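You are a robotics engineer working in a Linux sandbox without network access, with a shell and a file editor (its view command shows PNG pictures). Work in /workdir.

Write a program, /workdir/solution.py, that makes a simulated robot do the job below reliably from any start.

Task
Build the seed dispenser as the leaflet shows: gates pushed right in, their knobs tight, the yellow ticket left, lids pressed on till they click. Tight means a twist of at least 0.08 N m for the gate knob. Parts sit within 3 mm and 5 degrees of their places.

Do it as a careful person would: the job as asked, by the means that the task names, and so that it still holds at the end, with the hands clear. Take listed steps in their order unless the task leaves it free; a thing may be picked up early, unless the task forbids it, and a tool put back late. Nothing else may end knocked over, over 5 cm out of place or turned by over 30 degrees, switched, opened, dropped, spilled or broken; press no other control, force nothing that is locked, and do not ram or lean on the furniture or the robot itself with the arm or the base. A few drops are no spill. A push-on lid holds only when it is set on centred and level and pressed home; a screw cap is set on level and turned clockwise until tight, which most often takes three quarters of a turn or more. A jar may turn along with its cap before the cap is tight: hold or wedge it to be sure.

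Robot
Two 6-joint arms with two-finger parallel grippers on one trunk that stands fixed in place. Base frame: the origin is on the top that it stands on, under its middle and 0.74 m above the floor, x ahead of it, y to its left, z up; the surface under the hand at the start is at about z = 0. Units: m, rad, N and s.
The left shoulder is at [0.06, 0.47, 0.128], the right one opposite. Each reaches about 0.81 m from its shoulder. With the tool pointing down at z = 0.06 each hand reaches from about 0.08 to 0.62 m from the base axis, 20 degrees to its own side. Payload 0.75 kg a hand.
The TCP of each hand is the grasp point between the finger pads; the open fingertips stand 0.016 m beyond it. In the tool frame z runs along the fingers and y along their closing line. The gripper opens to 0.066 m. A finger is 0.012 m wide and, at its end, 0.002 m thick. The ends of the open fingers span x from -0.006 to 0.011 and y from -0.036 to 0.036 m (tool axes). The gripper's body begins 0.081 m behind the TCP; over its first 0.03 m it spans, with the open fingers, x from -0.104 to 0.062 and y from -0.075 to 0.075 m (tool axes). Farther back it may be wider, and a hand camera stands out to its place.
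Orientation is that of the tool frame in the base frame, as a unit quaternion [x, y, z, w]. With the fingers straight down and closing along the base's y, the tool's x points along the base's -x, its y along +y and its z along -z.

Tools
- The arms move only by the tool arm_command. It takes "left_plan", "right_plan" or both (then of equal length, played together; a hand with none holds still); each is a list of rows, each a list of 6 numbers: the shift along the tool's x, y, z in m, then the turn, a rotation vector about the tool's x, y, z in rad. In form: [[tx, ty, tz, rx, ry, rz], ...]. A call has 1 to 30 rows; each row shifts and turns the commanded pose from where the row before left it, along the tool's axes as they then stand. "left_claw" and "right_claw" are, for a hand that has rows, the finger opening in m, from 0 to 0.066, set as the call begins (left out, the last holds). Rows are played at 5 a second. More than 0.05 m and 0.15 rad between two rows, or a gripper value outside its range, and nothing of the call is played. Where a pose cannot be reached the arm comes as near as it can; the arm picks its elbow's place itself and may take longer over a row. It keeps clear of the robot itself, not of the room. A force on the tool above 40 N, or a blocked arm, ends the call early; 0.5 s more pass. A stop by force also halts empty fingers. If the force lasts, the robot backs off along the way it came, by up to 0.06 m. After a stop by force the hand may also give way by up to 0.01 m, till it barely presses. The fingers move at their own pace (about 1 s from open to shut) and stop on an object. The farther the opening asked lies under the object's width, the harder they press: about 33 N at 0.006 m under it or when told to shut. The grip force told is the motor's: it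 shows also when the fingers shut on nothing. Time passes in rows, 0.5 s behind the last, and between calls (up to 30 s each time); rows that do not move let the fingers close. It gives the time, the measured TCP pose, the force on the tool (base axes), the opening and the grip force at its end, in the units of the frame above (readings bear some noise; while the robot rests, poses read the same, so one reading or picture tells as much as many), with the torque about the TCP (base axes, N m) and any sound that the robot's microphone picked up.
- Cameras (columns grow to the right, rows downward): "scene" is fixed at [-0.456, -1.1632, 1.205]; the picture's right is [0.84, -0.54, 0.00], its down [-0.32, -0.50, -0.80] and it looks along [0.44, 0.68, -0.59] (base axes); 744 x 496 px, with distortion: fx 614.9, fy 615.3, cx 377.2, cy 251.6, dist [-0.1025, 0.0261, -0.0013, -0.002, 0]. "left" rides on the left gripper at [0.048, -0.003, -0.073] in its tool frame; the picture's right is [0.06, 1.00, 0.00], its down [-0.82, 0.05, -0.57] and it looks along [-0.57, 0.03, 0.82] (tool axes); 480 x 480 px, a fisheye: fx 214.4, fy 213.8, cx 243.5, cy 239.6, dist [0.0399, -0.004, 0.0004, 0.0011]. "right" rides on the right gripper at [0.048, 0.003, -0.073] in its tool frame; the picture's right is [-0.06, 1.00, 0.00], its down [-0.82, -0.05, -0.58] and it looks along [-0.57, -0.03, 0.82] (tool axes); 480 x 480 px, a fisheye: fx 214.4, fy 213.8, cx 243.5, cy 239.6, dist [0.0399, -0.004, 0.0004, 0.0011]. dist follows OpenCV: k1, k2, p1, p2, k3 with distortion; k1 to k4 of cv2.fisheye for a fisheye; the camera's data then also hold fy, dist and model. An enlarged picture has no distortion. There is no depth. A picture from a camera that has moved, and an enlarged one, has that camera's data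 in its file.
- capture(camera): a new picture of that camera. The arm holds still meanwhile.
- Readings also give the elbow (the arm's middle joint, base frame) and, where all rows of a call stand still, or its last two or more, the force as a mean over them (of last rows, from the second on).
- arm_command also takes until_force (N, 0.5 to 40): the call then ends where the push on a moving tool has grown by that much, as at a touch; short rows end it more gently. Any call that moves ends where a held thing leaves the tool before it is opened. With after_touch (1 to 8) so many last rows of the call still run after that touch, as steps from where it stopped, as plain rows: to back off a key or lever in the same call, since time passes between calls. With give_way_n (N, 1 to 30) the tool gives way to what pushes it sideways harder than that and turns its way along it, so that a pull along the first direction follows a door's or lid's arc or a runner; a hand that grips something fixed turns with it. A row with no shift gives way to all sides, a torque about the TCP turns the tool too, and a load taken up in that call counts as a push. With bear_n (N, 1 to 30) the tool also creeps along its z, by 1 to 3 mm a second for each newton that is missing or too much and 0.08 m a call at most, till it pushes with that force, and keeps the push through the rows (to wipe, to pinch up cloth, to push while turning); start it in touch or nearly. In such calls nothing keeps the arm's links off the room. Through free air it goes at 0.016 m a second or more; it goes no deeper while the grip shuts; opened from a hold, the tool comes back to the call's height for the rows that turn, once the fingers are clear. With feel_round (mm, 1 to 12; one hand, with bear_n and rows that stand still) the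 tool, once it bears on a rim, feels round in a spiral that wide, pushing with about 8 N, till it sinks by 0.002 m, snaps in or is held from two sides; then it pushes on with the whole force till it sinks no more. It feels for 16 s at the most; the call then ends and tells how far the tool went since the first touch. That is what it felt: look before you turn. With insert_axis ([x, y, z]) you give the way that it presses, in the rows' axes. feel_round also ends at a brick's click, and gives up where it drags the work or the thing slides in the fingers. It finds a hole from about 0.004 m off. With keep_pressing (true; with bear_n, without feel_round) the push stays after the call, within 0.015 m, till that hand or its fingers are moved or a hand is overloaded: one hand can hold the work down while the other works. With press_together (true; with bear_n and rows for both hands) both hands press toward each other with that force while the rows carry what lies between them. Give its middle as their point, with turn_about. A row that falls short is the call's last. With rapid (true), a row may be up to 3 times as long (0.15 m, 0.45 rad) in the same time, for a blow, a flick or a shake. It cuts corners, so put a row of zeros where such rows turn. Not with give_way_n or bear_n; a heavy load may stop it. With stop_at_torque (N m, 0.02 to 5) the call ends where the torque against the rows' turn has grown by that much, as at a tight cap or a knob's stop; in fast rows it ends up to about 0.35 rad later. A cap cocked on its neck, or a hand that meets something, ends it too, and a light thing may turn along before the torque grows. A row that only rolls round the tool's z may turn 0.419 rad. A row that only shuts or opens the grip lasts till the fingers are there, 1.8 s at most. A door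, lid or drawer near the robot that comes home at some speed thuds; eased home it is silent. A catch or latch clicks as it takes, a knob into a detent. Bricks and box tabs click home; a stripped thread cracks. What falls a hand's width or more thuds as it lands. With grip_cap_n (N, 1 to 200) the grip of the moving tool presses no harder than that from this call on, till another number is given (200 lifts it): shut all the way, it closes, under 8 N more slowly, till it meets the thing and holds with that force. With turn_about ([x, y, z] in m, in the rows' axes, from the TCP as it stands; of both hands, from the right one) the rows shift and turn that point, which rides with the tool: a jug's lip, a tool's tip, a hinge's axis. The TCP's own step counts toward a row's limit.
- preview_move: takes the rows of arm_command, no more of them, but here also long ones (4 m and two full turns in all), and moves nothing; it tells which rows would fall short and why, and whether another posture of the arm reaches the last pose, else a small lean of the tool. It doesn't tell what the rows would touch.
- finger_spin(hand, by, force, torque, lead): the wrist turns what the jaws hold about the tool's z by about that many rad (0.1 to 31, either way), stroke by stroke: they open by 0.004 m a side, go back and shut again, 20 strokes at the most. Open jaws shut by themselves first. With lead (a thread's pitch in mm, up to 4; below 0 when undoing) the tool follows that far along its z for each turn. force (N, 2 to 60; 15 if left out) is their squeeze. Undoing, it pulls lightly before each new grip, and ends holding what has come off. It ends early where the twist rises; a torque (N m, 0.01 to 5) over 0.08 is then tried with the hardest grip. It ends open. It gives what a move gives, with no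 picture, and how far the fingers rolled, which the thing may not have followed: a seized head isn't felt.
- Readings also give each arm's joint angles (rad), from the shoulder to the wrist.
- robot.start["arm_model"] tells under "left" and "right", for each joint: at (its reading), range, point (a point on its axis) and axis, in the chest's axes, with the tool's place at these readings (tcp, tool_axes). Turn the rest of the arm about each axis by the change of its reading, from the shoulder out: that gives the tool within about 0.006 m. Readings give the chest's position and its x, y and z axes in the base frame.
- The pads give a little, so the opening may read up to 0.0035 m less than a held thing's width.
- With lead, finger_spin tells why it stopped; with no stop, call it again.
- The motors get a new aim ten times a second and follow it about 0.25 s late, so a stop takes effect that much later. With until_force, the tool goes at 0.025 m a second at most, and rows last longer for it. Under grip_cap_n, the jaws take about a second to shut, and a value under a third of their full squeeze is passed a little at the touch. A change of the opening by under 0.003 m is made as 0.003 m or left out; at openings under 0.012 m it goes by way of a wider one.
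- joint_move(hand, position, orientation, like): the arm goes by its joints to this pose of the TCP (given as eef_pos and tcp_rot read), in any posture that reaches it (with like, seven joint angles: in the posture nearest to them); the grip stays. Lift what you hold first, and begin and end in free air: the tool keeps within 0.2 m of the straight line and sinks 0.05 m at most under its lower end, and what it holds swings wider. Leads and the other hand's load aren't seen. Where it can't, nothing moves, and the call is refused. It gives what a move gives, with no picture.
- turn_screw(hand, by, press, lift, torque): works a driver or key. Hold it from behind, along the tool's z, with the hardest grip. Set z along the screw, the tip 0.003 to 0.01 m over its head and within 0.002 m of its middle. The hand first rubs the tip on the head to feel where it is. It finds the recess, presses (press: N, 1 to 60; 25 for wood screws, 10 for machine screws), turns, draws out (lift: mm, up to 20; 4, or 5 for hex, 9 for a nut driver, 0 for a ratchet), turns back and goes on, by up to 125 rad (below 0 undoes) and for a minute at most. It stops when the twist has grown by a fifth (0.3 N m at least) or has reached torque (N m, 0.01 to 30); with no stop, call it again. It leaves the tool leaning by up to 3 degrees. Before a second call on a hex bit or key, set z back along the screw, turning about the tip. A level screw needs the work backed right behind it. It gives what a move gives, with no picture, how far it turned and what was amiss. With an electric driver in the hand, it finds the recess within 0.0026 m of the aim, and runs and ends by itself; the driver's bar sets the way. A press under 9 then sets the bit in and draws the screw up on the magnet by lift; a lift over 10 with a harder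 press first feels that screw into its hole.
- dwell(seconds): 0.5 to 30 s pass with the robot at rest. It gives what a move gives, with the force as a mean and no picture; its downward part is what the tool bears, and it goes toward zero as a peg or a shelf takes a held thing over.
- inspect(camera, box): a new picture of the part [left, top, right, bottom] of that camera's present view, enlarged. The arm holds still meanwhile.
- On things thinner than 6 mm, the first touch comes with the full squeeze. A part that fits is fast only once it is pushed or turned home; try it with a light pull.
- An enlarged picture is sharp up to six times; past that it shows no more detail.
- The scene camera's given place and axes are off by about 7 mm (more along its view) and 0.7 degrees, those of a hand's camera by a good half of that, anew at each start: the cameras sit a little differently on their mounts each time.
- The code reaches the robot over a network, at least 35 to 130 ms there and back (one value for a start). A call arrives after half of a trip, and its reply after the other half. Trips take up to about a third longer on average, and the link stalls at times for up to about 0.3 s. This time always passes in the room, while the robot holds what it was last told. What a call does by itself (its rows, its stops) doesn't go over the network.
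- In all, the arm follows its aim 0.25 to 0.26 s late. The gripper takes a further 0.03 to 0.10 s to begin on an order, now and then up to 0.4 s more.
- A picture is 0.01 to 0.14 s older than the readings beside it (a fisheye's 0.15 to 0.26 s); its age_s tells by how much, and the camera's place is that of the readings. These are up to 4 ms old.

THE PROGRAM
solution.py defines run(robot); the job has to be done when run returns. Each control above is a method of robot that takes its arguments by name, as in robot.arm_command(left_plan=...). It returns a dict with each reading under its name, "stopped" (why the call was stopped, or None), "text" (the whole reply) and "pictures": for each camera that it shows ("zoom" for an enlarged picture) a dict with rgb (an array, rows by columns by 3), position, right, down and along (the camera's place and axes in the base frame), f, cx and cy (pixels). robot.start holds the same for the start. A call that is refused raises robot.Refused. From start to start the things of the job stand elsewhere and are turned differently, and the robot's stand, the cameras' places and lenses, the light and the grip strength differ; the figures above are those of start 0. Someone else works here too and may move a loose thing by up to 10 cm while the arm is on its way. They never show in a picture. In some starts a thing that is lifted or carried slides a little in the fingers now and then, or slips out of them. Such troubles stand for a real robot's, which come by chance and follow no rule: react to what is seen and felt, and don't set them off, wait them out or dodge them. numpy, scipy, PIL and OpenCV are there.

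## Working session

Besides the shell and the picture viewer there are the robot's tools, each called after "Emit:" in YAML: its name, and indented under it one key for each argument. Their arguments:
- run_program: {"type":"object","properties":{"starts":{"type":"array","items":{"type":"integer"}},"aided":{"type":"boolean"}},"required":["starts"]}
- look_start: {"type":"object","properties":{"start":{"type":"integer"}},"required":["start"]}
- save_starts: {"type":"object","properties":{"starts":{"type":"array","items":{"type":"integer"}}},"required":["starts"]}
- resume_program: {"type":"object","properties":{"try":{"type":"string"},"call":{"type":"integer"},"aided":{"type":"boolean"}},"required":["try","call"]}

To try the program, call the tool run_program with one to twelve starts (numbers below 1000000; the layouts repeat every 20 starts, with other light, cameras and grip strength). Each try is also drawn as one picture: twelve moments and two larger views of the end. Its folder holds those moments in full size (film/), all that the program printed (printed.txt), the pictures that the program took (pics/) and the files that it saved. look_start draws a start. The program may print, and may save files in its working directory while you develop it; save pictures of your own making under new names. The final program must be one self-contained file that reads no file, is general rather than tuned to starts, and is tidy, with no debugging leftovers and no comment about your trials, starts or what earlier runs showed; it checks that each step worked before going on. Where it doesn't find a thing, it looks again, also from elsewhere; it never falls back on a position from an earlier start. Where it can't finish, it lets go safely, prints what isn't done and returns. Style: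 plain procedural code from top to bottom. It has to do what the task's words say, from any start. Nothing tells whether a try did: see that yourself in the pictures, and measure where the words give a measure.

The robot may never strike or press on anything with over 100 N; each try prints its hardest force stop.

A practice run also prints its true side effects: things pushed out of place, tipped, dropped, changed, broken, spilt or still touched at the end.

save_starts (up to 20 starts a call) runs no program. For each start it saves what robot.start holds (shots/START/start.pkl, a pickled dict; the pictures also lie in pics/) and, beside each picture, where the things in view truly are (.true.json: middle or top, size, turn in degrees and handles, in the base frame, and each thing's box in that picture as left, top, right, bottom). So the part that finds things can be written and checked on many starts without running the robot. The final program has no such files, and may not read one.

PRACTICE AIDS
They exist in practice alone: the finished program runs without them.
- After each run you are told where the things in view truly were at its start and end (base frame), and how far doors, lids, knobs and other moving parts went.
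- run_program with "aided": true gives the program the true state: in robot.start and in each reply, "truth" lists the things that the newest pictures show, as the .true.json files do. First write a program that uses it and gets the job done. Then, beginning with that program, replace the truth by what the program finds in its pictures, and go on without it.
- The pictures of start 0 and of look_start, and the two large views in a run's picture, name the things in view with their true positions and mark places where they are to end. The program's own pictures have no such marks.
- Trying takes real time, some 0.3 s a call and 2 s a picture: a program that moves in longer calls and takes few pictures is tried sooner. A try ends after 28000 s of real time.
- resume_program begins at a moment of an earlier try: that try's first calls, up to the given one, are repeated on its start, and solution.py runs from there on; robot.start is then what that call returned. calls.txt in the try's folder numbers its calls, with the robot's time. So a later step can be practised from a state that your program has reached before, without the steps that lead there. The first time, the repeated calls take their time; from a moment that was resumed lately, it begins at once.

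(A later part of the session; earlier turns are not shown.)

Emit:
run_program:
  starts: [42,45,46,47,48,49,50,52,54,57,58,59]

```text
start 42: the program ran to its end; ended at 1805 s after 1227 calls; force stops 0; side effects: none; picture: runs/033_start42/film.png
truly, at the start (base frame, m): dispenser foot middle [0.42, 0.1, 0.018], turned -90.0 degrees; bin bracket middle [0.217, 0.297, 0.024], turned -75.0 degrees; spill pan middle [0.413, 0.296, 0.009], turned -2.0 degrees; spill grid middle [0.569, 0.258, 0.007], turned -85.0 degrees; side panel middle [0.507, 0.441, 0.062], turned -95.0 degrees; spout housing middle [0.349, -0.063, 0.032], turned -82.0 degrees; slide gate middle [0.251, 0.133, 0.014], turned -74.0 degrees; seed hopper middle [0.453, -0.06, 0.058], turned -93.0 degrees; hopper pane middle [0.473, -0.278, 0.037], turned -77.0 degrees; chia price ticket middle [0.396, -0.296, 0.029], turned -77.0 degrees; side panel middle [0.503, 0.393, 0.062], turned -95.0 degrees; spout housing middle [0.352, -0.179, 0.032], turned -81.0 degrees; slide gate middle [0.264, 0.056, 0.014], turned -93.0 degrees; seed hopper middle [0.468, -0.143, 0.058], turned -80.0 degrees; hopper pane middle [0.512, -0.269, 0.037], turned -77.0 degrees; flax price ticket middle [0.435, -0.287, 0.029], turned -77.0 degrees
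truly, at the end (base frame, m): dispenser foot middle [0.42, 0.1, 0.018], turned -90.0 degrees; bin bracket middle [0.421, 0.1, 0.123], turned -90.0 degrees; spill pan middle [0.42, 0.1, 0.021], turned 90.0 degrees; spill grid middle [0.42, 0.099, 0.023], turned -90.0 degrees; side panel middle [0.42, 0.184, 0.068], turned -90.0 degrees; spout housing middle [0.416, 0.055, 0.125], turned -90.0 degrees; slide gate middle [0.393, 0.145, 0.147], turned -90.0 degrees; seed hopper middle [0.416, 0.145, 0.2], turned -90.0 degrees; hopper pane middle [0.399, 0.055, 0.217], turned -91.0 degrees; chia price ticket middle [0.379, 0.145, 0.257], turned -90.0 degrees; side panel middle [0.42, 0.016, 0.068], turned -90.0 degrees; spout housing middle [0.416, 0.145, 0.125], turned -90.0 degrees; slide gate middle [0.394, 0.055, 0.147], turned -90.0 degrees; seed hopper middle [0.416, 0.054, 0.2], turned -91.0 degrees; hopper pane middle [0.399, 0.145, 0.217], turned -90.0 degrees; flax price ticket middle [0.379, 0.054, 0.257], turned -91.0 degrees
[328] Trouble: the spout is not where it was.
[604] Trouble: the knob is not in its place.
[1227] 19 of 19 parts are mounted.
[1227] END mounted 19 real 2397 cpu 192

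start 45: the program ran to its end; ended at 1805 s after 1238 calls; force stops 0; side effects: none; picture: runs/033_start45/film.png
truly, at the start (base frame, m): dispenser foot middle [0.421, 0.096, 0.018], turned -93.0 degrees; bin bracket middle [0.251, 0.342, 0.024], turned -92.0 degrees; spill pan middle [0.408, 0.277, 0.009], turned -2.0 degrees; spill grid middle [0.586, 0.233, 0.007], turned -107.0 degrees; side panel middle [0.522, 0.418, 0.062], turned -94.0 degrees; spout housing middle [0.365, -0.07, 0.032], turned -73.0 degrees; slide gate middle [0.241, 0.158, 0.014], turned -69.0 degrees; seed hopper middle [0.49, -0.063, 0.058], turned -89.0 degrees; hopper pane middle [0.472, -0.247, 0.037], turned -95.0 degrees; chia price ticket middle [0.393, -0.239, 0.029], turned -95.0 degrees; side panel middle [0.518, 0.37, 0.062], turned -94.0 degrees; spout housing middle [0.382, -0.154, 0.032], turned -93.0 degrees; slide gate middle [0.281, 0.079, 0.014], turned -93.0 degrees; seed hopper middle [0.483, -0.158, 0.058], turned -88.0 degrees; hopper pane middle [0.511, -0.251, 0.037], turned -95.0 degrees; flax price ticket middle [0.433, -0.243, 0.029], turned -95.0 degrees
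truly, at the end (base frame, m): dispenser foot middle [0.421, 0.096, 0.018], turned -93.0 degrees; bin bracket middle [0.421, 0.096, 0.123], turned -93.0 degrees; spill pan middle [0.42, 0.096, 0.021], turned 87.0 degrees; spill grid middle [0.42, 0.095, 0.023], turned -93.0 degrees; side panel middle [0.417, 0.012, 0.068], turned -93.0 degrees; spout housing middle [0.414, 0.051, 0.125], turned -93.0 degrees; slide gate middle [0.396, 0.142, 0.147], turned -93.0 degrees; seed hopper middle [0.418, 0.141, 0.2], turned -93.0 degrees; hopper pane middle [0.397, 0.052, 0.217], turned -94.0 degrees; chia price ticket middle [0.379, 0.143, 0.257], turned -93.0 degrees; side panel middle [0.425, 0.18, 0.068], turned -93.0 degrees; spout housing middle [0.418, 0.141, 0.125], turned -93.0 degrees; slide gate middle [0.392, 0.052, 0.147], turned -93.0 degrees; seed hopper middle [0.414, 0.051, 0.2], turned -94.0 degrees; hopper pane middle [0.401, 0.142, 0.217], turned -93.0 degrees; flax price ticket middle [0.377, 0.053, 0.257], turned -94.0 degrees
[146] Trouble: the pan is not where it was.
[1238] 19 of 19 parts are mounted.
[1238] END mounted 19 real 2353 cpu 189

start 46: the program ran to its end; ended at 1787 s after 1217 calls; force stops 0; side effects: none; picture: runs/033_start46/film.png
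truly, at the start (base frame, m): dispenser foot middle [0.408, 0.106, 0.018], turned -90.0 degrees; bin bracket middle [0.214, 0.308, 0.024], turned -79.0 degrees; spill pan middle [0.374, 0.296, 0.009], turned -2.0 degrees; spill grid middle [0.565, 0.258, 0.007], turned -87.0 degrees; side panel middle [0.427, 0.453, 0.062], turned -85.0 degrees; spout housing middle [0.364, -0.074, 0.032], turned -89.0 degrees; slide gate middle [0.261, 0.144, 0.014], turned -94.0 degrees; seed hopper middle [0.489, -0.064, 0.058], turned -81.0 degrees; hopper pane middle [0.478, -0.273, 0.037], turned -86.0 degrees; chia price ticket middle [0.4, -0.278, 0.029], turned -86.0 degrees; side panel middle [0.432, 0.405, 0.062], turned -85.0 degrees; spout housing middle [0.355, -0.173, 0.032], turned -75.0 degrees; slide gate middle [0.268, 0.07, 0.014], turned -85.0 degrees; seed hopper middle [0.462, -0.166, 0.058], turned -72.0 degrees; hopper pane middle [0.518, -0.271, 0.037], turned -86.0 degrees; flax price ticket middle [0.44, -0.276, 0.029], turned -86.0 degrees
truly, at the end (base frame, m): dispenser foot middle [0.408, 0.106, 0.018], turned -90.0 degrees; bin bracket middle [0.408, 0.106, 0.123], turned -90.0 degrees; spill pan middle [0.408, 0.106, 0.021], turned 90.0 degrees; spill grid middle [0.409, 0.105, 0.023], turned -90.0 degrees; side panel middle [0.408, 0.022, 0.068], turned -90.0 degrees; spout housing middle [0.403, 0.151, 0.125], turned -91.0 degrees; slide gate middle [0.381, 0.152, 0.147], turned -91.0 degrees; seed hopper middle [0.404, 0.151, 0.2], turned -91.0 degrees; hopper pane middle [0.386, 0.062, 0.217], turned -90.0 degrees; chia price ticket middle [0.366, 0.152, 0.257], turned -91.0 degrees; side panel middle [0.408, 0.19, 0.068], turned -90.0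 degrees; spout housing middle [0.403, 0.061, 0.125], turned -90.0 degrees; slide gate middle [0.38, 0.062, 0.147], turned -90.0 degrees; seed hopper middle [0.403, 0.062, 0.2], turned -90.0 degrees; hopper pane middle [0.386, 0.151, 0.217], turned -91.0 degrees; flax price ticket middle [0.365, 0.062, 0.257], turned -90.0 degrees
[629] Trouble: the knob is not in its place.
[1217] 19 of 19 parts are mounted.
[1217] END mounted 19 real 2356 cpu 180

start 47: the program ran to its end; ended at 684 s after 459 calls; force stops 0; side effects: none; picture: runs/033_start47/film.png
truly, at the start (base frame, m): dispenser foot middle [0.416, 0.114, 0.018], turned -93.0 degrees; bin bracket middle [0.248, 0.326, 0.024], turned -82.0 degrees; spill pan middle [0.415, 0.282, 0.009], turned 0.0 degrees; spill grid middle [0.611, 0.245, 0.007], turned -84.0 degrees; side panel middle [0.496, 0.422, 0.062], turned -93.0 degrees; spout housing middle [0.374, -0.059, 0.032], turned -113.0 degrees; slide gate middle [0.233, 0.16, 0.014], turned -95.0 degrees; seed hopper middle [0.502, -0.045, 0.058], turned -83.0 degrees; hopper pane middle [0.514, -0.279, 0.037], turned -82.0 degrees; chia price ticket middle [0.436, -0.29, 0.029], turned -82.0 degrees; side panel middle [0.493, 0.374, 0.062], turned -93.0 degrees; spout housing middle [0.358, -0.176, 0.032], turned -94.0 degrees; slide gate middle [0.227, 0.085, 0.014], turned -79.0 degrees; seed hopper middle [0.499, -0.143, 0.058], turned -108.0 degrees; hopper pane middle [0.554, -0.273, 0.037], turned -82.0 degrees; flax price ticket middle [0.476, -0.285, 0.029], turned -82.0 degrees
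truly, at the end (base frame, m): dispenser foot middle [0.416, 0.114, 0.018], turned -93.0 degrees; bin bracket middle [0.416, 0.114, 0.123], turned -93.0 degrees; spill pan middle [0.415, 0.114, 0.021], turned 87.0 degrees; spill grid middle [0.416, 0.114, 0.023], turned -93.0 degrees; side panel middle [0.412, 0.03, 0.068], turned -93.0 degrees; spout housing middle [0.414, -0.054, 0.031], turned -159.0 degrees; slide gate middle [0.233, 0.16, 0.014], turned -95.0 degrees; seed hopper middle [0.502, -0.045, 0.058], turned -83.0 degrees; hopper pane middle [0.514, -0.279, 0.037], turned -82.0 degrees; chia price ticket middle [0.436, -0.29, 0.029], turned -82.0 degrees; side panel middle [0.419, 0.198, 0.068], turned -93.0 degrees; spout housing middle [0.409, 0.069, 0.125], turned -93.0 degrees; slide gate middle [0.227, 0.085, 0.014], turned -79.0 degrees; seed hopper middle [0.499, -0.143, 0.058], turned -108.0 degrees; hopper pane middle [0.554, -0.273, 0.037], turned -82.0 degrees; flax price ticket middle [0.476, -0.285, 0.029], turned -82.0 degrees
[194] Trouble: the left arm was stopped: stopped in row 8 (left hand): the held thing left the tool; the commanded pose is now the measured one.
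[210] Trouble: the grid is not where it was.
[315] Trouble: the left arm was stopped: stopped in row 5 (left hand): the held thing left the tool; the commanded pose is now the measured one.
[329] Trouble: the spout is not where it was.
[402] Trouble: no hand can take the spout.
[413] Trouble: no hand can take the spout.
[422] Trouble: no hand can take the spout.
[431] Trouble: no hand can take the spout.
[440] Trouble: no hand can take the spout.
[449] Trouble: no hand can take the spout.
[458] Trouble: no hand can take the spout.
[459] Not done: the left spout.
[459] Not done: the right gate.
[459] Not done: the left gate.
[459] Not done: the right knob.
[459] Not done: the left knob.
[459] Not done: the right hopper.
[459] Not done: the left hopper.
[459] Not done: the right pane.
[459] Not done: the left pane.
[459] Not done: the right ticket.
[459] Not done: the left ticket.
[459] Not done: the right lid.
[459] Not done: the left lid.
[459] 6 of 19 parts are mounted.
[459] END mounted 6 real 851 cpu 151

start 48: the program ran to its end; ended at 1562 s after 1053 calls; force stops 0; side effects: none; picture: runs/033_start48/film.png
truly, at the start (base frame, m): dispenser foot middle [0.422, 0.113, 0.018], turned -89.0 degrees; bin bracket middle [0.238, 0.296, 0.024], turned -71.0 degrees; spill pan middle [0.426, 0.298, 0.009], turned -2.0 degrees; spill grid middle [0.601, 0.259, 0.007], turned -107.0 degrees; side panel middle [0.424, 0.463, 0.062], turned -91.0 degrees; spout housing middle [0.366, -0.041, 0.032], turned -86.0 degrees; slide gate middle [0.235, 0.147, 0.014], turned -90.0 degrees; seed hopper middle [0.463, -0.062, 0.058], turned -90.0 degrees; hopper pane middle [0.479, -0.27, 0.037], turned -73.0 degrees; chia price ticket middle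 [0.404, -0.292, 0.029], turned -73.0 degrees; side panel middle [0.423, 0.415, 0.062], turned -91.0 degrees; spout housing middle [0.369, -0.129, 0.032], turned -84.0 degrees; slide gate middle [0.249, 0.069, 0.014], turned -93.0 degrees; seed hopper middle [0.47, -0.142, 0.058], turned -83.0 degrees; hopper pane middle [0.518, -0.258, 0.037], turned -73.0 degrees; flax price ticket middle [0.442, -0.281, 0.029], turned -73.0 degrees
truly, at the end (base frame, m): dispenser foot middle [0.422, 0.113, 0.018], turned -89.0 degrees; bin bracket middle [0.422, 0.112, 0.123], turned -89.0 degrees; spill pan middle [0.422, 0.113, 0.021], turned 90.0 degrees; spill grid middle [0.423, 0.112, 0.023], turned -90.0 degrees; side panel middle [0.423, 0.029, 0.068], turned -89.0 degrees; spout housing middle [0.417, 0.068, 0.125], turned -90.0 degrees; slide gate middle [0.393, 0.157, 0.147], turned -90.0 degrees; seed hopper middle [0.418, 0.068, 0.2], turned -90.0 degrees; hopper pane middle [0.521, -0.353, 0.026], turned 92.0 degrees; chia price ticket middle [0.402, -0.292, 0.029], turned -74.0 degrees; side panel middle [0.421, 0.197, 0.068], turned -89.0 degrees; spout housing middle [0.416, 0.157, 0.125], turned -89.0 degrees; slide gate middle [0.395, 0.068, 0.147], turned -89.0 degrees; seed hopper middle [0.417, 0.157, 0.2], turned -89.0 degrees; hopper pane middle [0.516, -0.259, 0.037], turned -74.0 degrees; flax price ticket middle [0.441, -0.281, 0.029], turned -74.0 degrees
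[959] Trouble: the pane is not where it was.
[978] Trouble: no hand can take the pane.
[988] Trouble: row 1 steps farther than a row can; nothing moved.
[1002] Trouble: the pane is not where it was.
[1017] Trouble: row 1 steps farther than a row can; nothing moved.
[1042] Trouble: row 1 steps farther than a row can; nothing moved.
[1052] Trouble: no hand can take the pane.
[1053] Not done: the right pane.
[1053] Not done: the left pane.
[1053] Not done: the right ticket.
[1053] Not done: the left ticket.
[1053] Not done: the right lid.
[1053] Not done: the left lid.
[1053] 13 of 19 parts are mounted.
[1053] END mounted 13 real 1924 cpu 169

start 49: the program ran to its end; ended at 1730 s after 1162 calls; force stops 0; side effects: none; picture: runs/033_start49/film.png
truly, at the start (base frame, m): dispenser foot middle [0.413, 0.157, 0.018], turned -92.0 degrees; bin bracket middle [0.259, 0.369, 0.024], turned -82.0 degrees; spill pan middle [0.412, 0.335, 0.009], turned -3.0 degrees; spill grid middle [0.623, 0.306, 0.007], turned -73.0 degrees; side panel middle [0.433, 0.514, 0.062], turned -92.0 degrees; spout housing middle [0.36, -0.014, 0.032], turned -90.0 degrees; slide gate middle [0.24, 0.193, 0.014], turned -91.0 degrees; seed hopper middle [0.483, -0.022, 0.058], turned -91.0 degrees; hopper pane middle [0.462, -0.212, 0.037], turned -66.0 degrees; chia price ticket middle [0.39, -0.244, 0.029], turned -66.0 degrees; side panel middle [0.431, 0.466, 0.062], turned -92.0 degrees; spout housing middle [0.354, -0.095, 0.032], turned -99.0 degrees; slide gate middle [0.24, 0.104, 0.014], turned -94.0 degrees; seed hopper middle [0.464, -0.097, 0.058], turned -90.0 degrees; hopper pane middle [0.498, -0.196, 0.037], turned -66.0 degrees; flax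 price ticket middle [0.426, -0.228, 0.029], turned -66.0 degrees
truly, at the end (base frame, m): dispenser foot middle [0.413, 0.157, 0.018], turned -92.0 degrees; bin bracket middle [0.413, 0.157, 0.123], turned -92.0 degrees; spill pan middle [0.414, 0.157, 0.021], turned 88.0 degrees; spill grid middle [0.414, 0.156, 0.023], turned -92.0 degrees; side panel middle [0.416, 0.241, 0.068], turned -92.0 degrees; spout housing middle [0.407, 0.112, 0.125], turned -92.0 degrees; slide gate middle [0.385, 0.113, 0.147], turned -92.0 degrees; seed hopper middle [0.41, 0.203, 0.2], turned -93.0 degrees; hopper pane middle [0.391, 0.113, 0.217], turned -93.0 degrees; chia price ticket middle [0.371, 0.204, 0.257], turned -93.0 degrees; side panel middle [0.41, 0.073, 0.068], turned -92.0 degrees; spout housing middle [0.41, 0.203, 0.125], turned -92.0 degrees; slide gate middle [0.387, 0.204, 0.147], turned -93.0 degrees; seed hopper middle [0.408, 0.112, 0.2], turned -92.0 degrees; hopper pane middle [0.393, 0.203, 0.217], turned -93.0 degrees; flax price ticket middle [0.37, 0.113, 0.257], turned -93.0 degrees
[319] Trouble: the spout is not where it was.
[403] Trouble: the dispenser is not where it was.
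[1162] 19 of 19 parts are mounted.
[1162] END mounted 19 real 2334 cpu 218

start 50: the program ran to its end; ended at 1618 s after 1141 calls; force stops 0; side effects: none; picture: runs/033_start50/film.png
truly, at the start (base frame, m): dispenser foot middle [0.368, 0.16, 0.018], turned -87.0 degrees; bin bracket middle [0.212, 0.401, 0.024], turned -98.0 degrees; spill pan middle [0.361, 0.344, 0.009], turned -3.0 degrees; spill grid middle [0.502, 0.356, 0.007], turned -94.0 degrees; side panel middle [0.465, 0.513, 0.062], turned -84.0 degrees; spout housing middle [0.306, -0.014, 0.032], turned -78.0 degrees; slide gate middle [0.19, 0.222, 0.014], turned -60.0 degrees; seed hopper middle [0.422, 0.01, 0.058], turned -87.0 degrees; hopper pane middle [0.369, -0.194, 0.037], turned -98.0 degrees; chia price ticket middle [0.291, -0.183, 0.029], turned -98.0 degrees; side panel middle [0.47, 0.465, 0.062], turned -84.0 degrees; spout housing middle [0.309, -0.094, 0.032], turned -90.0 degrees; slide gate middle [0.191, 0.123, 0.014], turned -90.0 degrees; seed hopper middle [0.427, -0.087, 0.058], turned -80.0 degrees; hopper pane middle [0.409, -0.199, 0.037], turned -98.0 degrees; flax price ticket middle [0.331, -0.189, 0.029], turned -98.0 degrees
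truly, at the end (base frame, m): dispenser foot middle [0.368, 0.16, 0.018], turned -87.0 degrees; bin bracket middle [0.369, 0.16, 0.123], turned -87.0 degrees; spill pan middle [0.369, 0.16, 0.021], turned -87.0 degrees; spill grid middle [0.369, 0.16, 0.023], turned -87.0 degrees; side panel middle [0.372, 0.076, 0.068], turned -87.0 degrees; spout housing middle [0.366, 0.114, 0.125], turned -87.0 degrees; slide gate middle [0.339, 0.203, 0.147], turned -87.0 degrees; seed hopper middle [0.367, 0.114, 0.2], turned -87.0 degrees; hopper pane middle [0.35, 0.113, 0.217], turned -87.0 degrees; chia price ticket middle [0.323, 0.202, 0.257], turned -87.0 degrees; side panel middle [0.365, 0.244, 0.068], turned -87.0 degrees; spout housing middle [0.362, 0.204, 0.125], turned -87.0 degrees; slide gate middle [0.344, 0.113, 0.147], turned -86.0 degrees; seed hopper middle [0.362, 0.204, 0.2], turned -87.0 degrees; hopper pane middle [0.344, 0.203, 0.217], turned -87.0 degrees; flax price ticket middle [0.328, 0.112, 0.257], turned -87.0 degrees
[703] Trouble: the knob is not in its place.
[1141] 19 of 19 parts are mounted.
[1141] END mounted 19 real 2113 cpu 190

start 52: the program ran to its end; ended at 1448 s after 961 calls; force stops 0; side effects: none; picture: runs/033_start52/film.png
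truly, at the start (base frame, m): dispenser foot middle [0.409, 0.139, 0.018], turned -94.0 degrees; bin bracket middle [0.223, 0.367, 0.024], turned -104.0 degrees; spill pan middle [0.419, 0.362, 0.009], turned -8.0 degrees; spill grid middle [0.651, 0.271, 0.007], turned -66.0 degrees; side panel middle [0.5, 0.516, 0.062], turned -75.0 degrees; spout housing middle [0.368, -0.015, 0.032], turned -79.0 degrees; slide gate middle [0.26, 0.189, 0.014], turned -116.0 degrees; seed hopper middle [0.478, -0.014, 0.058], turned -84.0 degrees; hopper pane middle [0.453, -0.213, 0.037], turned -65.0 degrees; chia price ticket middle [0.381, -0.245, 0.029], turned -65.0 degrees; side panel middle [0.512, 0.47, 0.062], turned -75.0 degrees; spout housing middle [0.363, -0.113, 0.032], turned -89.0 degrees; slide gate middle [0.247, 0.104, 0.014], turned -96.0 degrees; seed hopper middle [0.458, -0.097, 0.058], turned -94.0 degrees; hopper pane middle [0.489, -0.196, 0.037], turned -65.0 degrees; flax price ticket middle [0.418, -0.229, 0.029], turned -65.0 degrees
truly, at the end (base frame, m): dispenser foot middle [0.409, 0.139, 0.018], turned -94.0 degrees; bin bracket middle [0.409, 0.139, 0.123], turned -94.0 degrees; spill pan middle [0.409, 0.139, 0.021], turned 86.0 degrees; spill grid middle [0.408, 0.138, 0.023], turned -94.0 degrees; side panel middle [0.403, 0.056, 0.068], turned -94.0 degrees; spout housing middle [0.401, 0.094, 0.125], turned -94.0 degrees; slide gate middle [0.384, 0.186, 0.147], turned -93.0 degrees; seed hopper middle [0.407, 0.184, 0.2], turned -94.0 degrees; hopper pane middle [0.383, 0.096, 0.217], turned -94.0 degrees; chia price ticket middle [0.382, -0.245, 0.029], turned -66.0 degrees; side panel middle [0.415, 0.223, 0.068], turned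 -94.0 degrees; spout housing middle [0.407, 0.184, 0.125], turned -94.0 degrees; slide gate middle [0.378, 0.095, 0.147], turned -93.0 degrees; seed hopper middle [0.401, 0.095, 0.2], turned -94.0 degrees; hopper pane middle [0.49, -0.196, 0.037], turned -66.0 degrees; flax price ticket middle [0.418, -0.229, 0.029], turned -66.0 degrees
[895] Trouble: no hand can take the pane.
[908] Trouble: no hand can take the pane.
[918] Trouble: no hand can take the pane.
[928] Trouble: no hand can take the pane.
[938] Trouble: no hand can take the pane.
[951] Trouble: no hand can take the pane.
[960] Trouble: no hand can take the pane.
[961] Not done: the left pane.
[961] Not done: the right ticket.
[961] Not done: the left ticket.
[961] Not done: the right lid.
[961] Not done: the left lid.
[961] 14 of 19 parts are mounted.
[961] END mounted 14 real 1744 cpu 149

start 54: the program ran to its end; ended at 1677 s after 1162 calls; force stops 0; side effects: none; picture: runs/033_start54/film.png
truly, at the start (base frame, m): dispenser foot middle [0.374, 0.146, 0.018], turned -87.0 degrees; bin bracket middle [0.084, 0.224, 0.024], turned -83.0 degrees; spill pan middle [0.33, 0.349, 0.009], turned 2.0 degrees; spill grid middle [0.56, 0.286, 0.007], turned -111.0 degrees; side panel middle [0.393, 0.522, 0.062], turned -74.0 degrees; spout housing middle [0.324, -0.021, 0.032], turned -95.0 degrees; slide gate middle [0.223, 0.179, 0.014], turned -77.0 degrees; seed hopper middle [0.433, -0.011, 0.058], turned -91.0 degrees; hopper pane middle [0.396, -0.201, 0.037], turned -93.0 degrees; chia price ticket middle [0.318, -0.197, 0.029], turned -93.0 degrees; side panel middle [0.406, 0.475, 0.062], turned -74.0 degrees; spout housing middle [0.306, -0.106, 0.032],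 turned -95.0 degrees; slide gate middle [0.226, 0.084, 0.014], turned -93.0 degrees; seed hopper middle [0.413, -0.106, 0.058], turned -99.0 degrees; hopper pane middle [0.436, -0.203, 0.037], turned -93.0 degrees; flax price ticket middle [0.357, -0.199, 0.029], turned -93.0 degrees
truly, at the end (base frame, m): dispenser foot middle [0.374, 0.146, 0.018], turned -87.0 degrees; bin bracket middle [0.374, 0.146, 0.123], turned -87.0 degrees; spill pan middle [0.374, 0.147, 0.021], turned -87.0 degrees; spill grid middle [0.375, 0.146, 0.023], turned -87.0 degrees; side panel middle [0.378, 0.062, 0.068], turned -87.0 degrees; spout housing middle [0.371, 0.101, 0.125], turned -87.0 degrees; slide gate middle [0.345, 0.19, 0.147], turned -87.0 degrees; seed hopper middle [0.371, 0.101, 0.2], turned -88.0 degrees; hopper pane middle [0.354, 0.1, 0.217], turned -88.0 degrees; chia price ticket middle [0.33, 0.188, 0.257], turned -87.0 degrees; side panel middle [0.37, 0.23, 0.068], turned -87.0 degrees; spout housing middle [0.367, 0.191, 0.125], turned -87.0 degrees; slide gate middle [0.349, 0.1, 0.147], turned -86.0 degrees; seed hopper middle [0.367, 0.191, 0.2], turned -87.0 degrees; hopper pane middle [0.35, 0.19, 0.217], turned -87.0 degrees; flax price ticket middle [0.334, 0.099, 0.257], turned -88.0 degrees
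[163] Trouble: the pan is not where it was.
[1162] 19 of 19 parts are mounted.
[1162] END mounted 19 real 2226 cpu 189

start 57: the program ran to its end; ended at 1547 s after 1141 calls; force stops 0; side effects: dsp pane0 is still touched; picture: runs/033_start57/film.png
truly, at the start (base frame, m): dispenser foot middle [0.428, 0.145, 0.018], turned -88.0 degrees; bin bracket middle [0.218, 0.346, 0.024], turned -92.0 degrees; spill pan middle [0.391, 0.342, 0.009], turned 28.0 degrees; spill grid middle [0.637, 0.244, 0.007], turned -77.0 degrees; side panel middle [0.556, 0.481, 0.062], turned -58.0 degrees; spout housing middle [0.363, -0.007, 0.032], turned -88.0 degrees; slide gate middle [0.265, 0.179, 0.014], turned -83.0 degrees; seed hopper middle [0.462, -0.015, 0.058], turned -91.0 degrees; hopper pane middle [0.414, -0.243, 0.037], turned -98.0 degrees; chia price ticket middle [0.336, -0.231, 0.029], turned -98.0 degrees; side panel middle [0.581, 0.44, 0.062], turned -58.0 degrees; spout housing middle [0.353, -0.135, 0.032], turned -77.0 degrees; slide gate middle [0.249, 0.109, 0.014], turned -87.0 degrees; seed hopper middle [0.477, -0.108, 0.058], turned -79.0 degrees; hopper pane middle [0.454, -0.248, 0.037], turned -98.0 degrees; flax price ticket middle [0.376, -0.237, 0.029], turned -98.0 degrees
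truly, at the end (base frame, m): dispenser foot middle [0.429, 0.144, 0.018], turned -88.0 degrees; bin bracket middle [0.429, 0.144, 0.123], turned -88.0 degrees; spill pan middle [0.429, 0.144, 0.021], turned 92.0 degrees; spill grid middle [0.43, 0.143, 0.023], turned -88.0 degrees; side panel middle [0.432, 0.06, 0.068], turned -88.0 degrees; spout housing middle [0.425, 0.098, 0.125], turned -88.0 degrees; slide gate middle [0.401, 0.097, 0.147], turned -87.0 degrees; seed hopper middle [0.424, 0.093, 0.201], turned -88.0 degrees; hopper pane middle [0.404, 0.09, 0.274], turned -89.0 degrees; chia price ticket middle [0.336, -0.231, 0.029], turned -98.0 degrees; side panel middle [0.426, 0.228, 0.068], turned -88.0 degrees; spout housing middle [0.422, 0.189, 0.125], turned -87.0 degrees; slide gate middle [0.4, 0.187, 0.147], turned -87.0 degrees; seed hopper middle [0.422, 0.189, 0.2], turned -87.0 degrees; hopper pane middle [0.453, -0.248, 0.037], turned -98.0 degrees; flax price ticket middle [0.376, -0.237, 0.029], turned -98.0 degrees
[308] Trouble: the spout is not where it was.
[452] Trouble: the gate is stuck on its way in.
[526] Trouble: the left arm can't reach where it has to.
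[699] Trouble: the knob is not in its place.
[860] Trouble: the knob is not in its place.
[896] Trouble: the knob is not in its place.
[1082] Trouble: the pane is stuck on its way in.
[1087] Trouble: the left arm can't reach where it has to.
[1092] Trouble: the left arm can't reach where it has to.
[1097] Trouble: the left arm can't reach where it has to.
[1102] Trouble: the left arm can't reach where it has to.
[1107] Trouble: the left arm can't reach where it has to.
[1112] Trouble: the left arm can't reach where it has to.
[1112] Trouble: there is no room to set the pane down.
[1117] Trouble: there is no room to set the pane down.
[1122] Trouble: there is no room to set the pane down.
[1127] Trouble: there is no room to set the pane down.
[1132] Trouble: there is no room to set the pane down.
[1137] Trouble: there is no room to set the pane down.
[1141] Trouble: there is no room to set the pane down.
[1141] Not done: the right pane.
[1141] Not done: the left pane.
[1141] Not done: the right ticket.
[1141] Not done: the left ticket.
[1141] Not done: the right lid.
[1141] Not done: the left lid.
[1141] 13 of 19 parts are mounted.
[1141] END mounted 13 real 2116 cpu 159

start 58: the program ran to its end; ended at 1827 s after 1268 calls; force stops 0; side effects: none; picture: runs/033_start58/film.png
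truly, at the start (base frame, m): dispenser foot middle [0.427, 0.148, 0.018], turned -89.0 degrees; bin bracket middle [0.226, 0.329, 0.024], turned -123.0 degrees; spill pan middle [0.41, 0.345, 0.009], turned 8.0 degrees; spill grid middle [0.594, 0.243, 0.007], turned -68.0 degrees; side panel middle [0.484, 0.513, 0.062], turned -121.0 degrees; spout housing middle [0.367, -0.012, 0.032], turned -74.0 degrees; slide gate middle [0.236, 0.174, 0.014], turned -85.0 degrees; seed hopper middle [0.49, -0.022, 0.058], turned -95.0 degrees; hopper pane middle [0.474, -0.223, 0.037], turned -113.0 degrees; chia price ticket middle [0.402, -0.192, 0.029], turned -113.0 degrees; side panel middle [0.46, 0.472, 0.062], turned -121.0 degrees; spout housing middle [0.357, -0.097, 0.032], turned -85.0 degrees; slide gate middle [0.28, 0.091, 0.014], turned -95.0 degrees; seed hopper middle [0.474, -0.1, 0.058], turned -90.0 degrees; hopper pane middle [0.511, -0.239, 0.037], turned -113.0 degrees; flax price ticket middle [0.438, -0.207, 0.029], turned -113.0 degrees
truly, at the end (base frame, m): dispenser foot middle [0.427, 0.148, 0.018], turned -89.0 degrees; bin bracket middle [0.427, 0.148, 0.123], turned -89.0 degrees; spill pan middle [0.427, 0.147, 0.021], turned 91.0 degrees; spill grid middle [0.428, 0.147, 0.023], turned -89.0 degrees; side panel middle [0.426, 0.232, 0.068], turned -89.0 degrees; spout housing middle [0.422, 0.103, 0.125], turned -89.0 degrees; slide gate middle [0.399, 0.193, 0.147], turned -90.0 degrees; seed hopper middle [0.421, 0.193, 0.2], turned -90.0 degrees; hopper pane middle [0.405, 0.104, 0.217], turned -89.0 degrees; chia price ticket middle [0.384, 0.192, 0.257], turned -90.0 degrees; side panel middle [0.428, 0.064, 0.068], turned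 -89.0 degrees; spout housing middle [0.421, 0.193, 0.125], turned -90.0 degrees; slide gate middle [0.398, 0.103, 0.147], turned -89.0 degrees; seed hopper middle [0.422, 0.104, 0.2], turned -89.0 degrees; hopper pane middle [0.404, 0.193, 0.217], turned -90.0 degrees; flax price ticket middle [0.384, 0.103, 0.257], turned -89.0 degrees
[586] Trouble: the knob is not in its place.
[621] Trouble: the knob is not in its place.
[659] Trouble: the knob is not in its place.
[1268] 19 of 19 parts are mounted.
[1268] END mounted 19 real 2422 cpu 176

start 59: the program ran to its end; ended at 1735 s after 1202 calls; force stops 0; side effects: none; picture: runs/033_start59/film.png
truly, at the start (base frame, m): dispenser foot middle [0.417, 0.105, 0.018], turned -85.0 degrees; bin bracket middle [0.231, 0.276, 0.024], turned -88.0 degrees; spill pan middle [0.416, 0.304, 0.009], turned -8.0 degrees; spill grid middle [0.64, 0.242, 0.007], turned -96.0 degrees; side panel middle [0.395, 0.456, 0.062], turned -92.0 degrees; spout housing middle [0.36, -0.059, 0.032], turned -105.0 degrees; slide gate middle [0.27, 0.125, 0.014], turned -86.0 degrees; seed hopper middle [0.504, -0.056, 0.058], turned -80.0 degrees; hopper pane middle [0.496, -0.278, 0.037], turned -75.0 degrees; chia price ticket middle [0.42, -0.299, 0.029], turned -75.0 degrees; side panel middle [0.394, 0.408, 0.062], turned -92.0 degrees; spout housing middle [0.4, -0.175, 0.032], turned -111.0 degrees; slide gate middle [0.246, 0.059, 0.014], turned -92.0 degrees; seed hopper middle [0.513, -0.155, 0.058], turned -80.0 degrees; hopper pane middle [0.535, -0.267, 0.037], turned -75.0 degrees; flax price ticket middle [0.459, -0.288, 0.029], turned -75.0 degrees
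truly, at the end (base frame, m): dispenser foot middle [0.417, 0.105, 0.018], turned -85.0 degrees; bin bracket middle [0.418, 0.105, 0.123], turned -85.0 degrees; spill pan middle [0.417, 0.105, 0.021], turned 95.0 degrees; spill grid middle [0.417, 0.105, 0.023], turned -85.0 degrees; side panel middle [0.41, 0.189, 0.068], turned -85.0 degrees; spout housing middle [0.417, 0.06, 0.125], turned -85.0 degrees; slide gate middle [0.386, 0.148, 0.147], turned -85.0 degrees; seed hopper middle [0.41, 0.149, 0.2], turned -85.0 degrees; hopper pane middle [0.4, 0.058, 0.217], turned -85.0 degrees; chia price ticket middle [0.372, 0.146, 0.257], turned -85.0 degrees; side panel middle [0.425, 0.022, 0.068], turned -85.0 degrees; spout housing middle [0.409, 0.149, 0.125], turned -85.0 degrees; slide gate middle [0.393, 0.058, 0.147], turned -86.0 degrees; seed hopper middle [0.417, 0.06, 0.2], turned -85.0 degrees; hopper pane middle [0.393, 0.148, 0.217], turned -85.0 degrees; flax price ticket middle [0.378, 0.056, 0.257], turned -85.0 degrees
[1202] 19 of 19 parts are mounted.
[1202] END mounted 19 real 2249 cpu 180
```

```bash
cd /workdir && python dev/stats.py 033 | cut -c1-220; echo; grep -v "stops so far" runs/033_start47/log.txt | awk -F'[][ ]' '$2>=186 && $2<=215' | cut -c1-260 | head -60
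```

```text
panel    24 go [-0.1  0.   0.3  0.7  1. ] aside [0.3 0.5 0.6] turn [0.2 0.3 0.5] seen 24 unseen any 0 enter 24/42 held go [-0.5  0.4  1.   1.3]
pan      12 go [-0.9 -0.1  0.3  0.8  0.9] aside [0.6 0.7 0.7] turn [0.4 0.7 0.7] seen 12 unseen any 0 enter 12/12 held go [0.1 0.6 2.1 2.3]
grid     12 go [-0.2 -0.2  0.2  1.1  1.8] aside [0.6 0.9 1.1] turn [0.5 1.2 1.4] seen 12 unseen any 1 enter 12/24 held go [-0.7  1.3  2.9  3.8]
bracket  12 go [-0.7 -0.6 -0.5 -0.   0.1] aside [0.5 0.8 1. ] turn [0.5 0.6 0.6] seen 12 unseen any 0 enter 12/12 held go [-0.6 -0.1  0.6  1.3]
spout    23 go [-0.3  0.   0.1  0.5  0.6] aside [0.2 0.4 0.7] turn [0.3 0.4 0.5] seen 23 unseen any 0 enter 23/25 held go [-0.5  0.8  2.   2.9]
gate     22 go [-0.6 -0.4 -0.1  0.3  1.3] aside [0.5 0.7 2.9] turn [0.6 0.8 1.4] seen 22 unseen any 0 enter 25/31 held go [-1.4 -0.4  0.1  0.7]
knob     31 go [-0.3 -0.3  0.2  0.9  1.4] aside [0.2 0.6 0.8] turn [1.  1.4 2. ] seen 30 unseen any 1 enter 40/41 held go [5.5 6.7 7.1 7.6]
hopper   22 go [-0.1  0.   0.2  0.5  0.5] aside [0.3 0.5 0.6] turn [0.3 0.6 0.7] seen 22 unseen any 0 enter 22/23 held go [0.2 0.9 1.4 1.9]
pane     17 go [-0.2 -0.1  0.3  0.8  1.7] aside [0.5 0.9 0.9] turn [0.6 1.1 1.1] seen 17 unseen any 0 enter 18/20 held go [14.6 17.6 18.2 19.9]
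ticket   16 go [-0.1 -0.1  0.2  0.3  0.4] aside [0.4 0.6 0.8] turn [1.5 3.6 3.7] seen 16 unseen any 0 enter 16/17 held go [-0.3  0.5  0.7  2.3]
lid      16 go [0.2 0.7 1.1 1.6 1.9] aside [0.4 1.  1.5] turn [0.8 1.1 1.1] seen 16 unseen any 0 enter 16/17 held go [1.  1.6 1.9 2.2]
033_start58[98 128s]   SHIFTED panel 2 [-2.7  2.1  0.7  1.2  1.4  0.3]
033_start50[233 294s]   SHIFTED grid [ 0.3 -0.2 -0.   0.3 -6.  -0.2]
033_start50[256 325s]   SHIFTED bracket [ 11.4  -0.1  -3.9   0.5 -17.6  -0.1]
033_start50[260 335s]   SHIFTED bracket [  3.2   0.3   4.6  -0.7 -12.8   0.3]
033_start57[413 576s]   SHIFTED gate 1 [ 0.   1.1  1.6  0.2 -2.   1.7]
033_start57[452 614s]   SHIFTED gate 1 [-1.   0.3 -1.5  1.3  3.1  0.1]
033_start57[1071 1464s]   SHIFTED pane 1 [ 0.5 -3.7  0.1 -2.4 -0.7 -0.2]
033_start57[1082 1477s]   SHIFTED pane 1 [ -1.4 -27.1   7.8 -27.7   1.    0.1]
033_start54[833 1195s]   SHIFTED hopper 1 [-7.1 -0.6 -7.3 -0.2  3.   0. ]
033_start48[177 218s]   SHIFTED pan [-0.3 -3.1 -2.6 -0.1 -0.4  0.3]
033_start48[201 241s]   SHIFTED pan [-0.1  1.2 -2.5  0.   1.3 -0.2]
033_start49[496 696s]   SHIFTED gate 2 [ 0.2  0.4  1.6  0.5 -2.2  0.1]
033_start42[207 279s]   SHIFTED grid [-0.3 -0.2 -2.2 -1.2 -2.   0. ]
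033_start59[618 864s]   SHIFTED knob 2 [ 0.   0.  -0.2  0.  -0.1  4.7]
033_start59[889 1294s]   SHIFTED pane 1 [-0.7 -4.6 -0.1 -3.4  0.7  0.4]
033_start47[236 303s]   SHIFTED grid [-0.5  0.1 -1.4  0.4  3.1  0.2]

[193 245s]   opening 46.8 grip 25.6
[194 245s]    > arm_command stopped in row 8 (left hand): the held thing left the tool; the commanded pose is now the measured one
[194 248s] PRINT Trouble: the left arm was stopped: stopped in row 8 (left hand): the held thing left the tool; the commanded pose is now the measured one.
[194 248s] RECOVER {'left': (['grid'], 0.0), 'right': ([], 0.066)} set()
[194 248s] CHECKPOINT trouble call 194 real 293 cpu 24
[202 257s] FIND AGAIN grid [615. 248.   0.   0.   0.   6.]
[204 259s]   accept #130 l hopper 2 m=0.38 n=1628 d [-0.7 -0.  -0.1  0.   0.1  0.1] sd [2.2 1.8 1.8 0.3 0.3 0.4]
[204 259s]   NO MATCH #131 l ['hopper 1'] (np.float64(0.22), 1272)
[204 259s]   NO MATCH #132 l ['rack', 'ticket 1'] (np.float64(0.08), 477)
[204 259s]   guesses ['0.63/0.63@616,248,3', '0.55/0.55@618,226,3', '0.51/0.51@614,270,4']
[204 259s]   guesses ['0.55/0.55@610,249,3', '0.51/0.51@609,229,5', '0.48/0.48@606,271,5']
[204 259s] STRAY grid [615. 248.   6.] 0.12 0 ['0.63/0.63 [616. 249.  -1.  -2.   0.   4.]', '0.55/0.55 [618. 227.  -1.  -4.   0.   4.]', '0.55/0.55 [610. 250.   9.   1.   2.   3.]', '0.51/0.51 [614. 271.   0.  -2.   1.   4.]']
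[206 262s]   guesses ['0.63/0.63@617,247,4', '0.59/0.59@617,226,4', '0.56/0.56@613,269,4']
[206 262s]   guesses ['0.60/0.60@609,249,4', '0.55/0.55@609,270,4', '0.55/0.55@613,227,4']
[206 262s] STRAY grid [616. 249.   6.] 0.025 0 ['0.63/0.63 [617. 248.  -1.  -0.  -0.   5.]', '0.60/0.60 [609. 250.  11.  -1.   0.   5.]', '0.59/0.59 [618. 227.   2.  -2.   1.   4.]', '0.56/0.56 [613. 270.   4.  -1.   2.   4.]']
[206 262s]   accept #138 l grid m=0.63 n=1256 d [ 0.   0.  -0.8 -0.3 -0.2 -0. ] sd [30.1 30.1  0.9  0.2  0.3 15. ]
[206 262s] FOUND grid [617. 248.  -0.  -0.  -0.   5.]
[206 262s] CHECKPOINT found grid call 206 real 306 cpu 26
[206 262s] STEP grid 0
[206 262s]   PLAN grid 2.9 left grip [0. 0. 9.] yaw 0 tilt 20 True cpu 27
[206 262s] GRASP left grid grip [0. 0. 9.] yaw 0 tilt 20 [617. 248.  -0.  -0.  -0.   5.]
[208 266s]   accept #139 l grid m=0.60 n=1170 d [ 0.2 -0.1 -0.8 -0.   0.1  0. ] sd [1.5 1.4 0.9 0.3 0.3 0.7]
[210 268s]   NO MATCH #140 l ['grid'] (np.float64(0.05), 1059)
[210 268s] PRINT Trouble: the grid is not where it was.
[210 268s] RECOVER {'left': ([], 0.058), 'right': ([], 0.066)} {'grid'}
[210 268s] CHECKPOINT trouble call 210 real 312 cpu 27
```

```bash
cd /workdir && grep -v "stops so far" runs/033_start47/log.txt | awk -F'[][ ]' '$2>=296 && $2<=414' | grep -v "accept\|guesses" | cut -c1-300 | head -70
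```

```text
[299 378s]   LOOK bracket True go -0.4 aside [-0.1  0.2  0. ] turn [-0.  -0.5  0. ]
[299 378s]   SITS bracket True () proud 0.1 go -0.4 aside [-0.1  0.2  0. ] turn [-0.  -0.5  0. ]
[299 378s] CHECKPOINT done bracket 0 call 299 real 435 cpu 38
[299 378s] STEP spout -1
[299 378s]   PLAN spout 1 2.7 left grip [ 0.  0. 60.] yaw 0 tilt 20 True cpu 38
[299 378s]   PLAN spout 2 3.4 right grip [ 0.  0. 59.] yaw 0 tilt 0 False cpu 39
[300 385s] GRASP left spout 1 grip [ 0.  0. 60.] yaw 0 tilt 20 [386. -60.  -0.   0.  -0. -23.]
[312 398s]   opening 48.0 grip 25.4
[314 400s]   in hand [ 0.7 -0.  -1.4  0.3 -0.1 -0. ]
[314 400s] CHECKPOINT holding spout 1 call 314 real 454 cpu 40
[315 400s]    > arm_command stopped in row 5 (left hand): the held thing left the tool; the commanded pose is now the measured one
[315 402s] PRINT Trouble: the left arm was stopped: stopped in row 5 (left hand): the held thing left the tool; the commanded pose is now the measured one.
[315 402s] RECOVER {'left': (['spout 1'], 0.0), 'right': ([], 0.066)} set()
[315 402s] CHECKPOINT trouble call 315 real 456 cpu 40
[317 404s]     mv go 27.3 aside [ -54.1 -110.8    0. ] turn [ -0.1   0.5 -19.4] F [-0.9, 1.5, -0.5] M [-0.01, 0.02, -0.01] e [-0.  -1.1 -0.5 -0.2 -0.2  0.1] op 0.0
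[318 405s]     mv go 27.3 aside [ -54.1 -110.8    0. ] turn [ -0.1   0.5 -19.4] F [0.2, -1.4, 1.2] M [0.0, 0.0, -0.01] e [-0.  -1.1 -0.5 -0.2 -0.2  0.1] op 0.0
[322 410s] FIND AGAIN spout 1 [361. -39.   0.   0.   0. -22.]
[325 419s] STRAY spout 1 [356. -37. -22.] 0.12 0 ['0.63/0.63 [410. -24.  17.   2.  75. -67.]', '0.60/0.60 [ 410.  -24.   16.  -75.    1. -159.]', '0.60/0.60 [409. -24.  18.  -1. -75. 112.]', '0.54/0.54 [ 407.  -25.   23.  -76.    1. -158.]']
[327 428s] STRAY spout 1 [420. -52. -22.] 0.025 0 ['0.72/0.72 [410. -24.  16.   1.  74. -68.]', '0.64/0.64 [ 410.  -24.   16.  -74.    0. -159.]', '0.60/0.60 [410. -26.  18.  -1. -72. 112.]', '0.58/0.58 [409. -24.  16.  74.  -0.  21.]']
[327 428s] FOUND spout 1 [410. -24.  16.   1.  74. -68.]
[327 428s] CHECKPOINT found spout 1 call 327 real 488 cpu 51
[327 428s] STEP spout -1
[327 428s]   PLAN spout 1 inf cpu 52
[327 428s]   PLAN spout 2 2.9 right grip [ 0.  0. 59.] yaw 0 tilt 0 False cpu 53
[327 428s] GRASP right spout 2 grip [ 0.  0. 59.] yaw 0 tilt 0 [ 370. -175.    0.    0.   -0.   -4.]
[329 436s]   NO MATCH #235 r ['spout 2'] (np.float64(0.13), 765)
[329 436s] PRINT Trouble: the spout is not where it was.
[329 436s] RECOVER {'left': ([], 0.066), 'right': ([], 0.066)} {'spout 2'}
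[329 436s] CHECKPOINT trouble call 329 real 495 cpu 53
[335 444s] FIND AGAIN spout 2 [ 370. -175.    0.    0.   -0.   -4.]
[337 447s]   NO MATCH #240 r ['block'] (0.0, 0)
[337 447s] STRAY spout 2 [ 365. -175.   -4.] 0.12 0 ['0.66/0.66 [ 363. -196.   87. -173.   -7.  -16.]', '0.58/0.58 [ 372. -191.   62.  173.    6.  163.]', '0.58/0.58 [ 372. -191.   62. -174.    6. -106.]', '0.57/0.57 [ 363. -196.   87. -173.    7. -106.]']
[339 455s] STRAY spout 2 [ 363. -192.   -4.] 0.025 0 ['0.61/0.61 [ 369. -192.    0.    0.   -0.  -17.]', '0.60/0.60 [ 369. -192.   -0.    0.   -0.  -16.]', '0.59/0.59 [ 361. -200.   86. -165.   -7.  -18.]', '0.54/0.54 [ 369. -192.   -0.    1.    0. -107.]']
[339 455s] FOUND spout 2 [ 369. -192.    0.    0.   -0.  -17.]
[339 455s] CHECKPOINT found spout 2 call 339 real 529 cpu 65
[339 455s] STEP spout -1
[339 455s]   PLAN spout 1 inf cpu 66
[339 455s]   PLAN spout 2 2.9 right grip [ 0.  0. 59.] yaw 0 tilt 0 False cpu 66
[339 455s] GRASP right spout 2 grip [ 0.  0. 59.] yaw 0 tilt 0 [ 369. -192.    0.    0.   -0.  -17.]
[350 474s]   opening 48.0 grip 26.0
[352 476s]   in hand [ 0.5  0.  -1.1 -0.5 -0.3 -0. ]
[352 476s]   PLAN spout 2 3.3 right held False cpu 67
[352 476s] PUT right spout 2 [325. -20.   0.   0.   0.   0.]
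[354 480s]   in hand [ 0.5  0.  -1.1 -0.6 -0.3 -0. ]
[362 489s]   PLAN spout 1 inf cpu 69
[362 489s]   PLAN spout 2 1.0 left grip [ 0.  0. 60.] yaw 0 tilt 20 True cpu 69
[363 494s] GRASP left spout 2 grip [ 0.  0. 60.] yaw 0 tilt 20 [325. -19.   0.   0.   0.   0.]
[375 510s]   opening 48.0 grip 25.7
[377 512s]   in hand [ 0.1 -0.  -1.   0.3  0.   0. ]
[377 512s] CHECKPOINT holding spout 2 call 377 real 592 cpu 70
[378 516s]     mv go 56.7 aside [-1.7 -0.6  0. ] turn [ 0.   0.1 -0. ] F [-3.8, 5.1, -2.8] M [0.13, 0.06, 0.04] e [-0.2 -0.4 -0.8 -0.  -0.3 -0.1] op 48.0
[381 521s]   LOOK spout 2 True go 56.8 aside [-0.3 -2.   0. ] turn [ 0.1 -0.2 -0.2]
[382 523s]     mv go 48.5 aside [ 0.8 -1.9  0. ] turn [-0.1 -0.2 -0.1] F [6.0, -7.0, 2.0] M [0.09, 0.07, -0.01] e [-0.3 -2.2 -0.1  0.  -0.2  0. ] op 48.0
[383 524s]     mv go 45.3 aside [-0.3  0.1  0. ] turn [-0.  -0.1 -0.1] F [5.6, -7.3, 1.7] M [0.09, 0.11, -0.01] e [-0.3 -2.2 -0.1  0.  -0.3  0.1] op 48.0
[385 524s]   LOOK spout 2 True go 45.5 aside [-0.4 -0.1  0. ] turn [-0.  -0.  -0.1]
[386 525s]     mv go 42.1 aside [-0.3 -0.   0. ] turn [-0.1 -0.  -0. ] F [4.4, -6.5, 1.3] M [0.08, 0.09, 0.04] e [-0.3 -2.1 -0.1  0.  -0.3  0. ] op 48.0
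[387 526s]     mv go 39.9 aside [-0.1  0.   0. ] turn [-0.1 -0.  -0. ] F [5.6, -7.3, 1.9] M [0.1, 0.09, 0.02] e [-0.3 -2.1 -0.2  0.  -0.2 -0. ] op 48.0
[388 527s]     mv go 37.6 aside [-0.2 -0.3  0. ] turn [-0.1  0.  -0.1] F [5.8, -7.9, 2.5] M [0.09, 0.09, 0.02] e [-0.4 -2.1 -0.2  0.  -0.2  0. ] op 48.0
[389 528s]     mv go 36.4 aside [-0.4  0.   0. ] turn [-0.1  0.  -0. ] F [4.8, -7.9, 1.5] M [0.08, 0.14, 0.01] e [-0.4 -2.1 -0.2  0.  -0.2 -0. ] op 48.0
[390 528s]     mv go 34.1 aside [-0.1 -0.3  0. ] turn [-0.2 -0.  -0.1] F [4.1, -7.4, 1.6] M [0.08, 0.12, 0.03] e [-0.4 -2.  -0.3 -0.  -0.1 -0.1] op 48.0
[391 529s]     mv go 31.7 aside [0.4 0.2 0. ] turn [-0.2 -0.  -0. ] F [4.4, -8.6, 0.9] M [0.07, 0.1, 0.03] e [-0.4 -2.  -0.3  0.  -0.1 -0.1] op 48.0
[391 529s] ENTER spout 2 True go 31.7 aside [0.4 0.2 0. ] turn [-0.2 -0.  -0. ]
[391 529s] ENTER spout 2 True go 31.7 aside [0.4 0.2 0. ] turn [-0.2 -0.  -0. ]
[391 529s] ENTER spout 2 True go 31.7 aside [0.4 0.2 0. ] turn [-0.2 -0.  -0. ]
[392 531s]     mv go 4.3 aside [0.7 0.3 0. ] turn [-0.1 -0.1 -0.1] F [3.4, -5.2, 1.7] M [0.05, 0.07, 0.04] e [-0.2 -1.8  0.1 -0.2 -0.5  0.3] op 48.0
[393 533s]     mv go 0.9 aside [ 0.7 -0.1  0. ] turn [-0.4 -0.3 -0.2] F [2.6, -3.7, 2.8] M [0.11, 0.18, 0.07] e [-0.2 -1.6  0.4 -0.2 -0.7  0.4] op 48.0
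[394 534s]     mv go 1.1 aside [ 1.  -0.7  0. ] turn [-0.6 -0.6 -0.3] F [2.5, -4.4, 4.7] M [0.2, 0.33, 0.02] e [-0.3 -1.3  0.5 -0.1 -0.6  0.4] op 48.0
[395 535s]     mv go 2.3 aside [ 1.2 -1.9  0. ] turn [-0.9 -0.7 -0.3] F [-2.4, 5.2, -3.3] M [-0.07, -0.07, -0.02] e [ 0.  -0.9 -0.2 -0.2 -0.3 -0.1] op 48.0
[397 535s]   LOOK spout 2 True go 1.7 aside [ 0.8 -0.9  0. ] turn [-1.  -0.5 -0.3]
[397 535s]   SITS spout 2 True (0.0015,) proud 2.4 go 1.7 aside [ 0.8 -0.9  0. ] turn [-1.  -0.5 -0.3]
```

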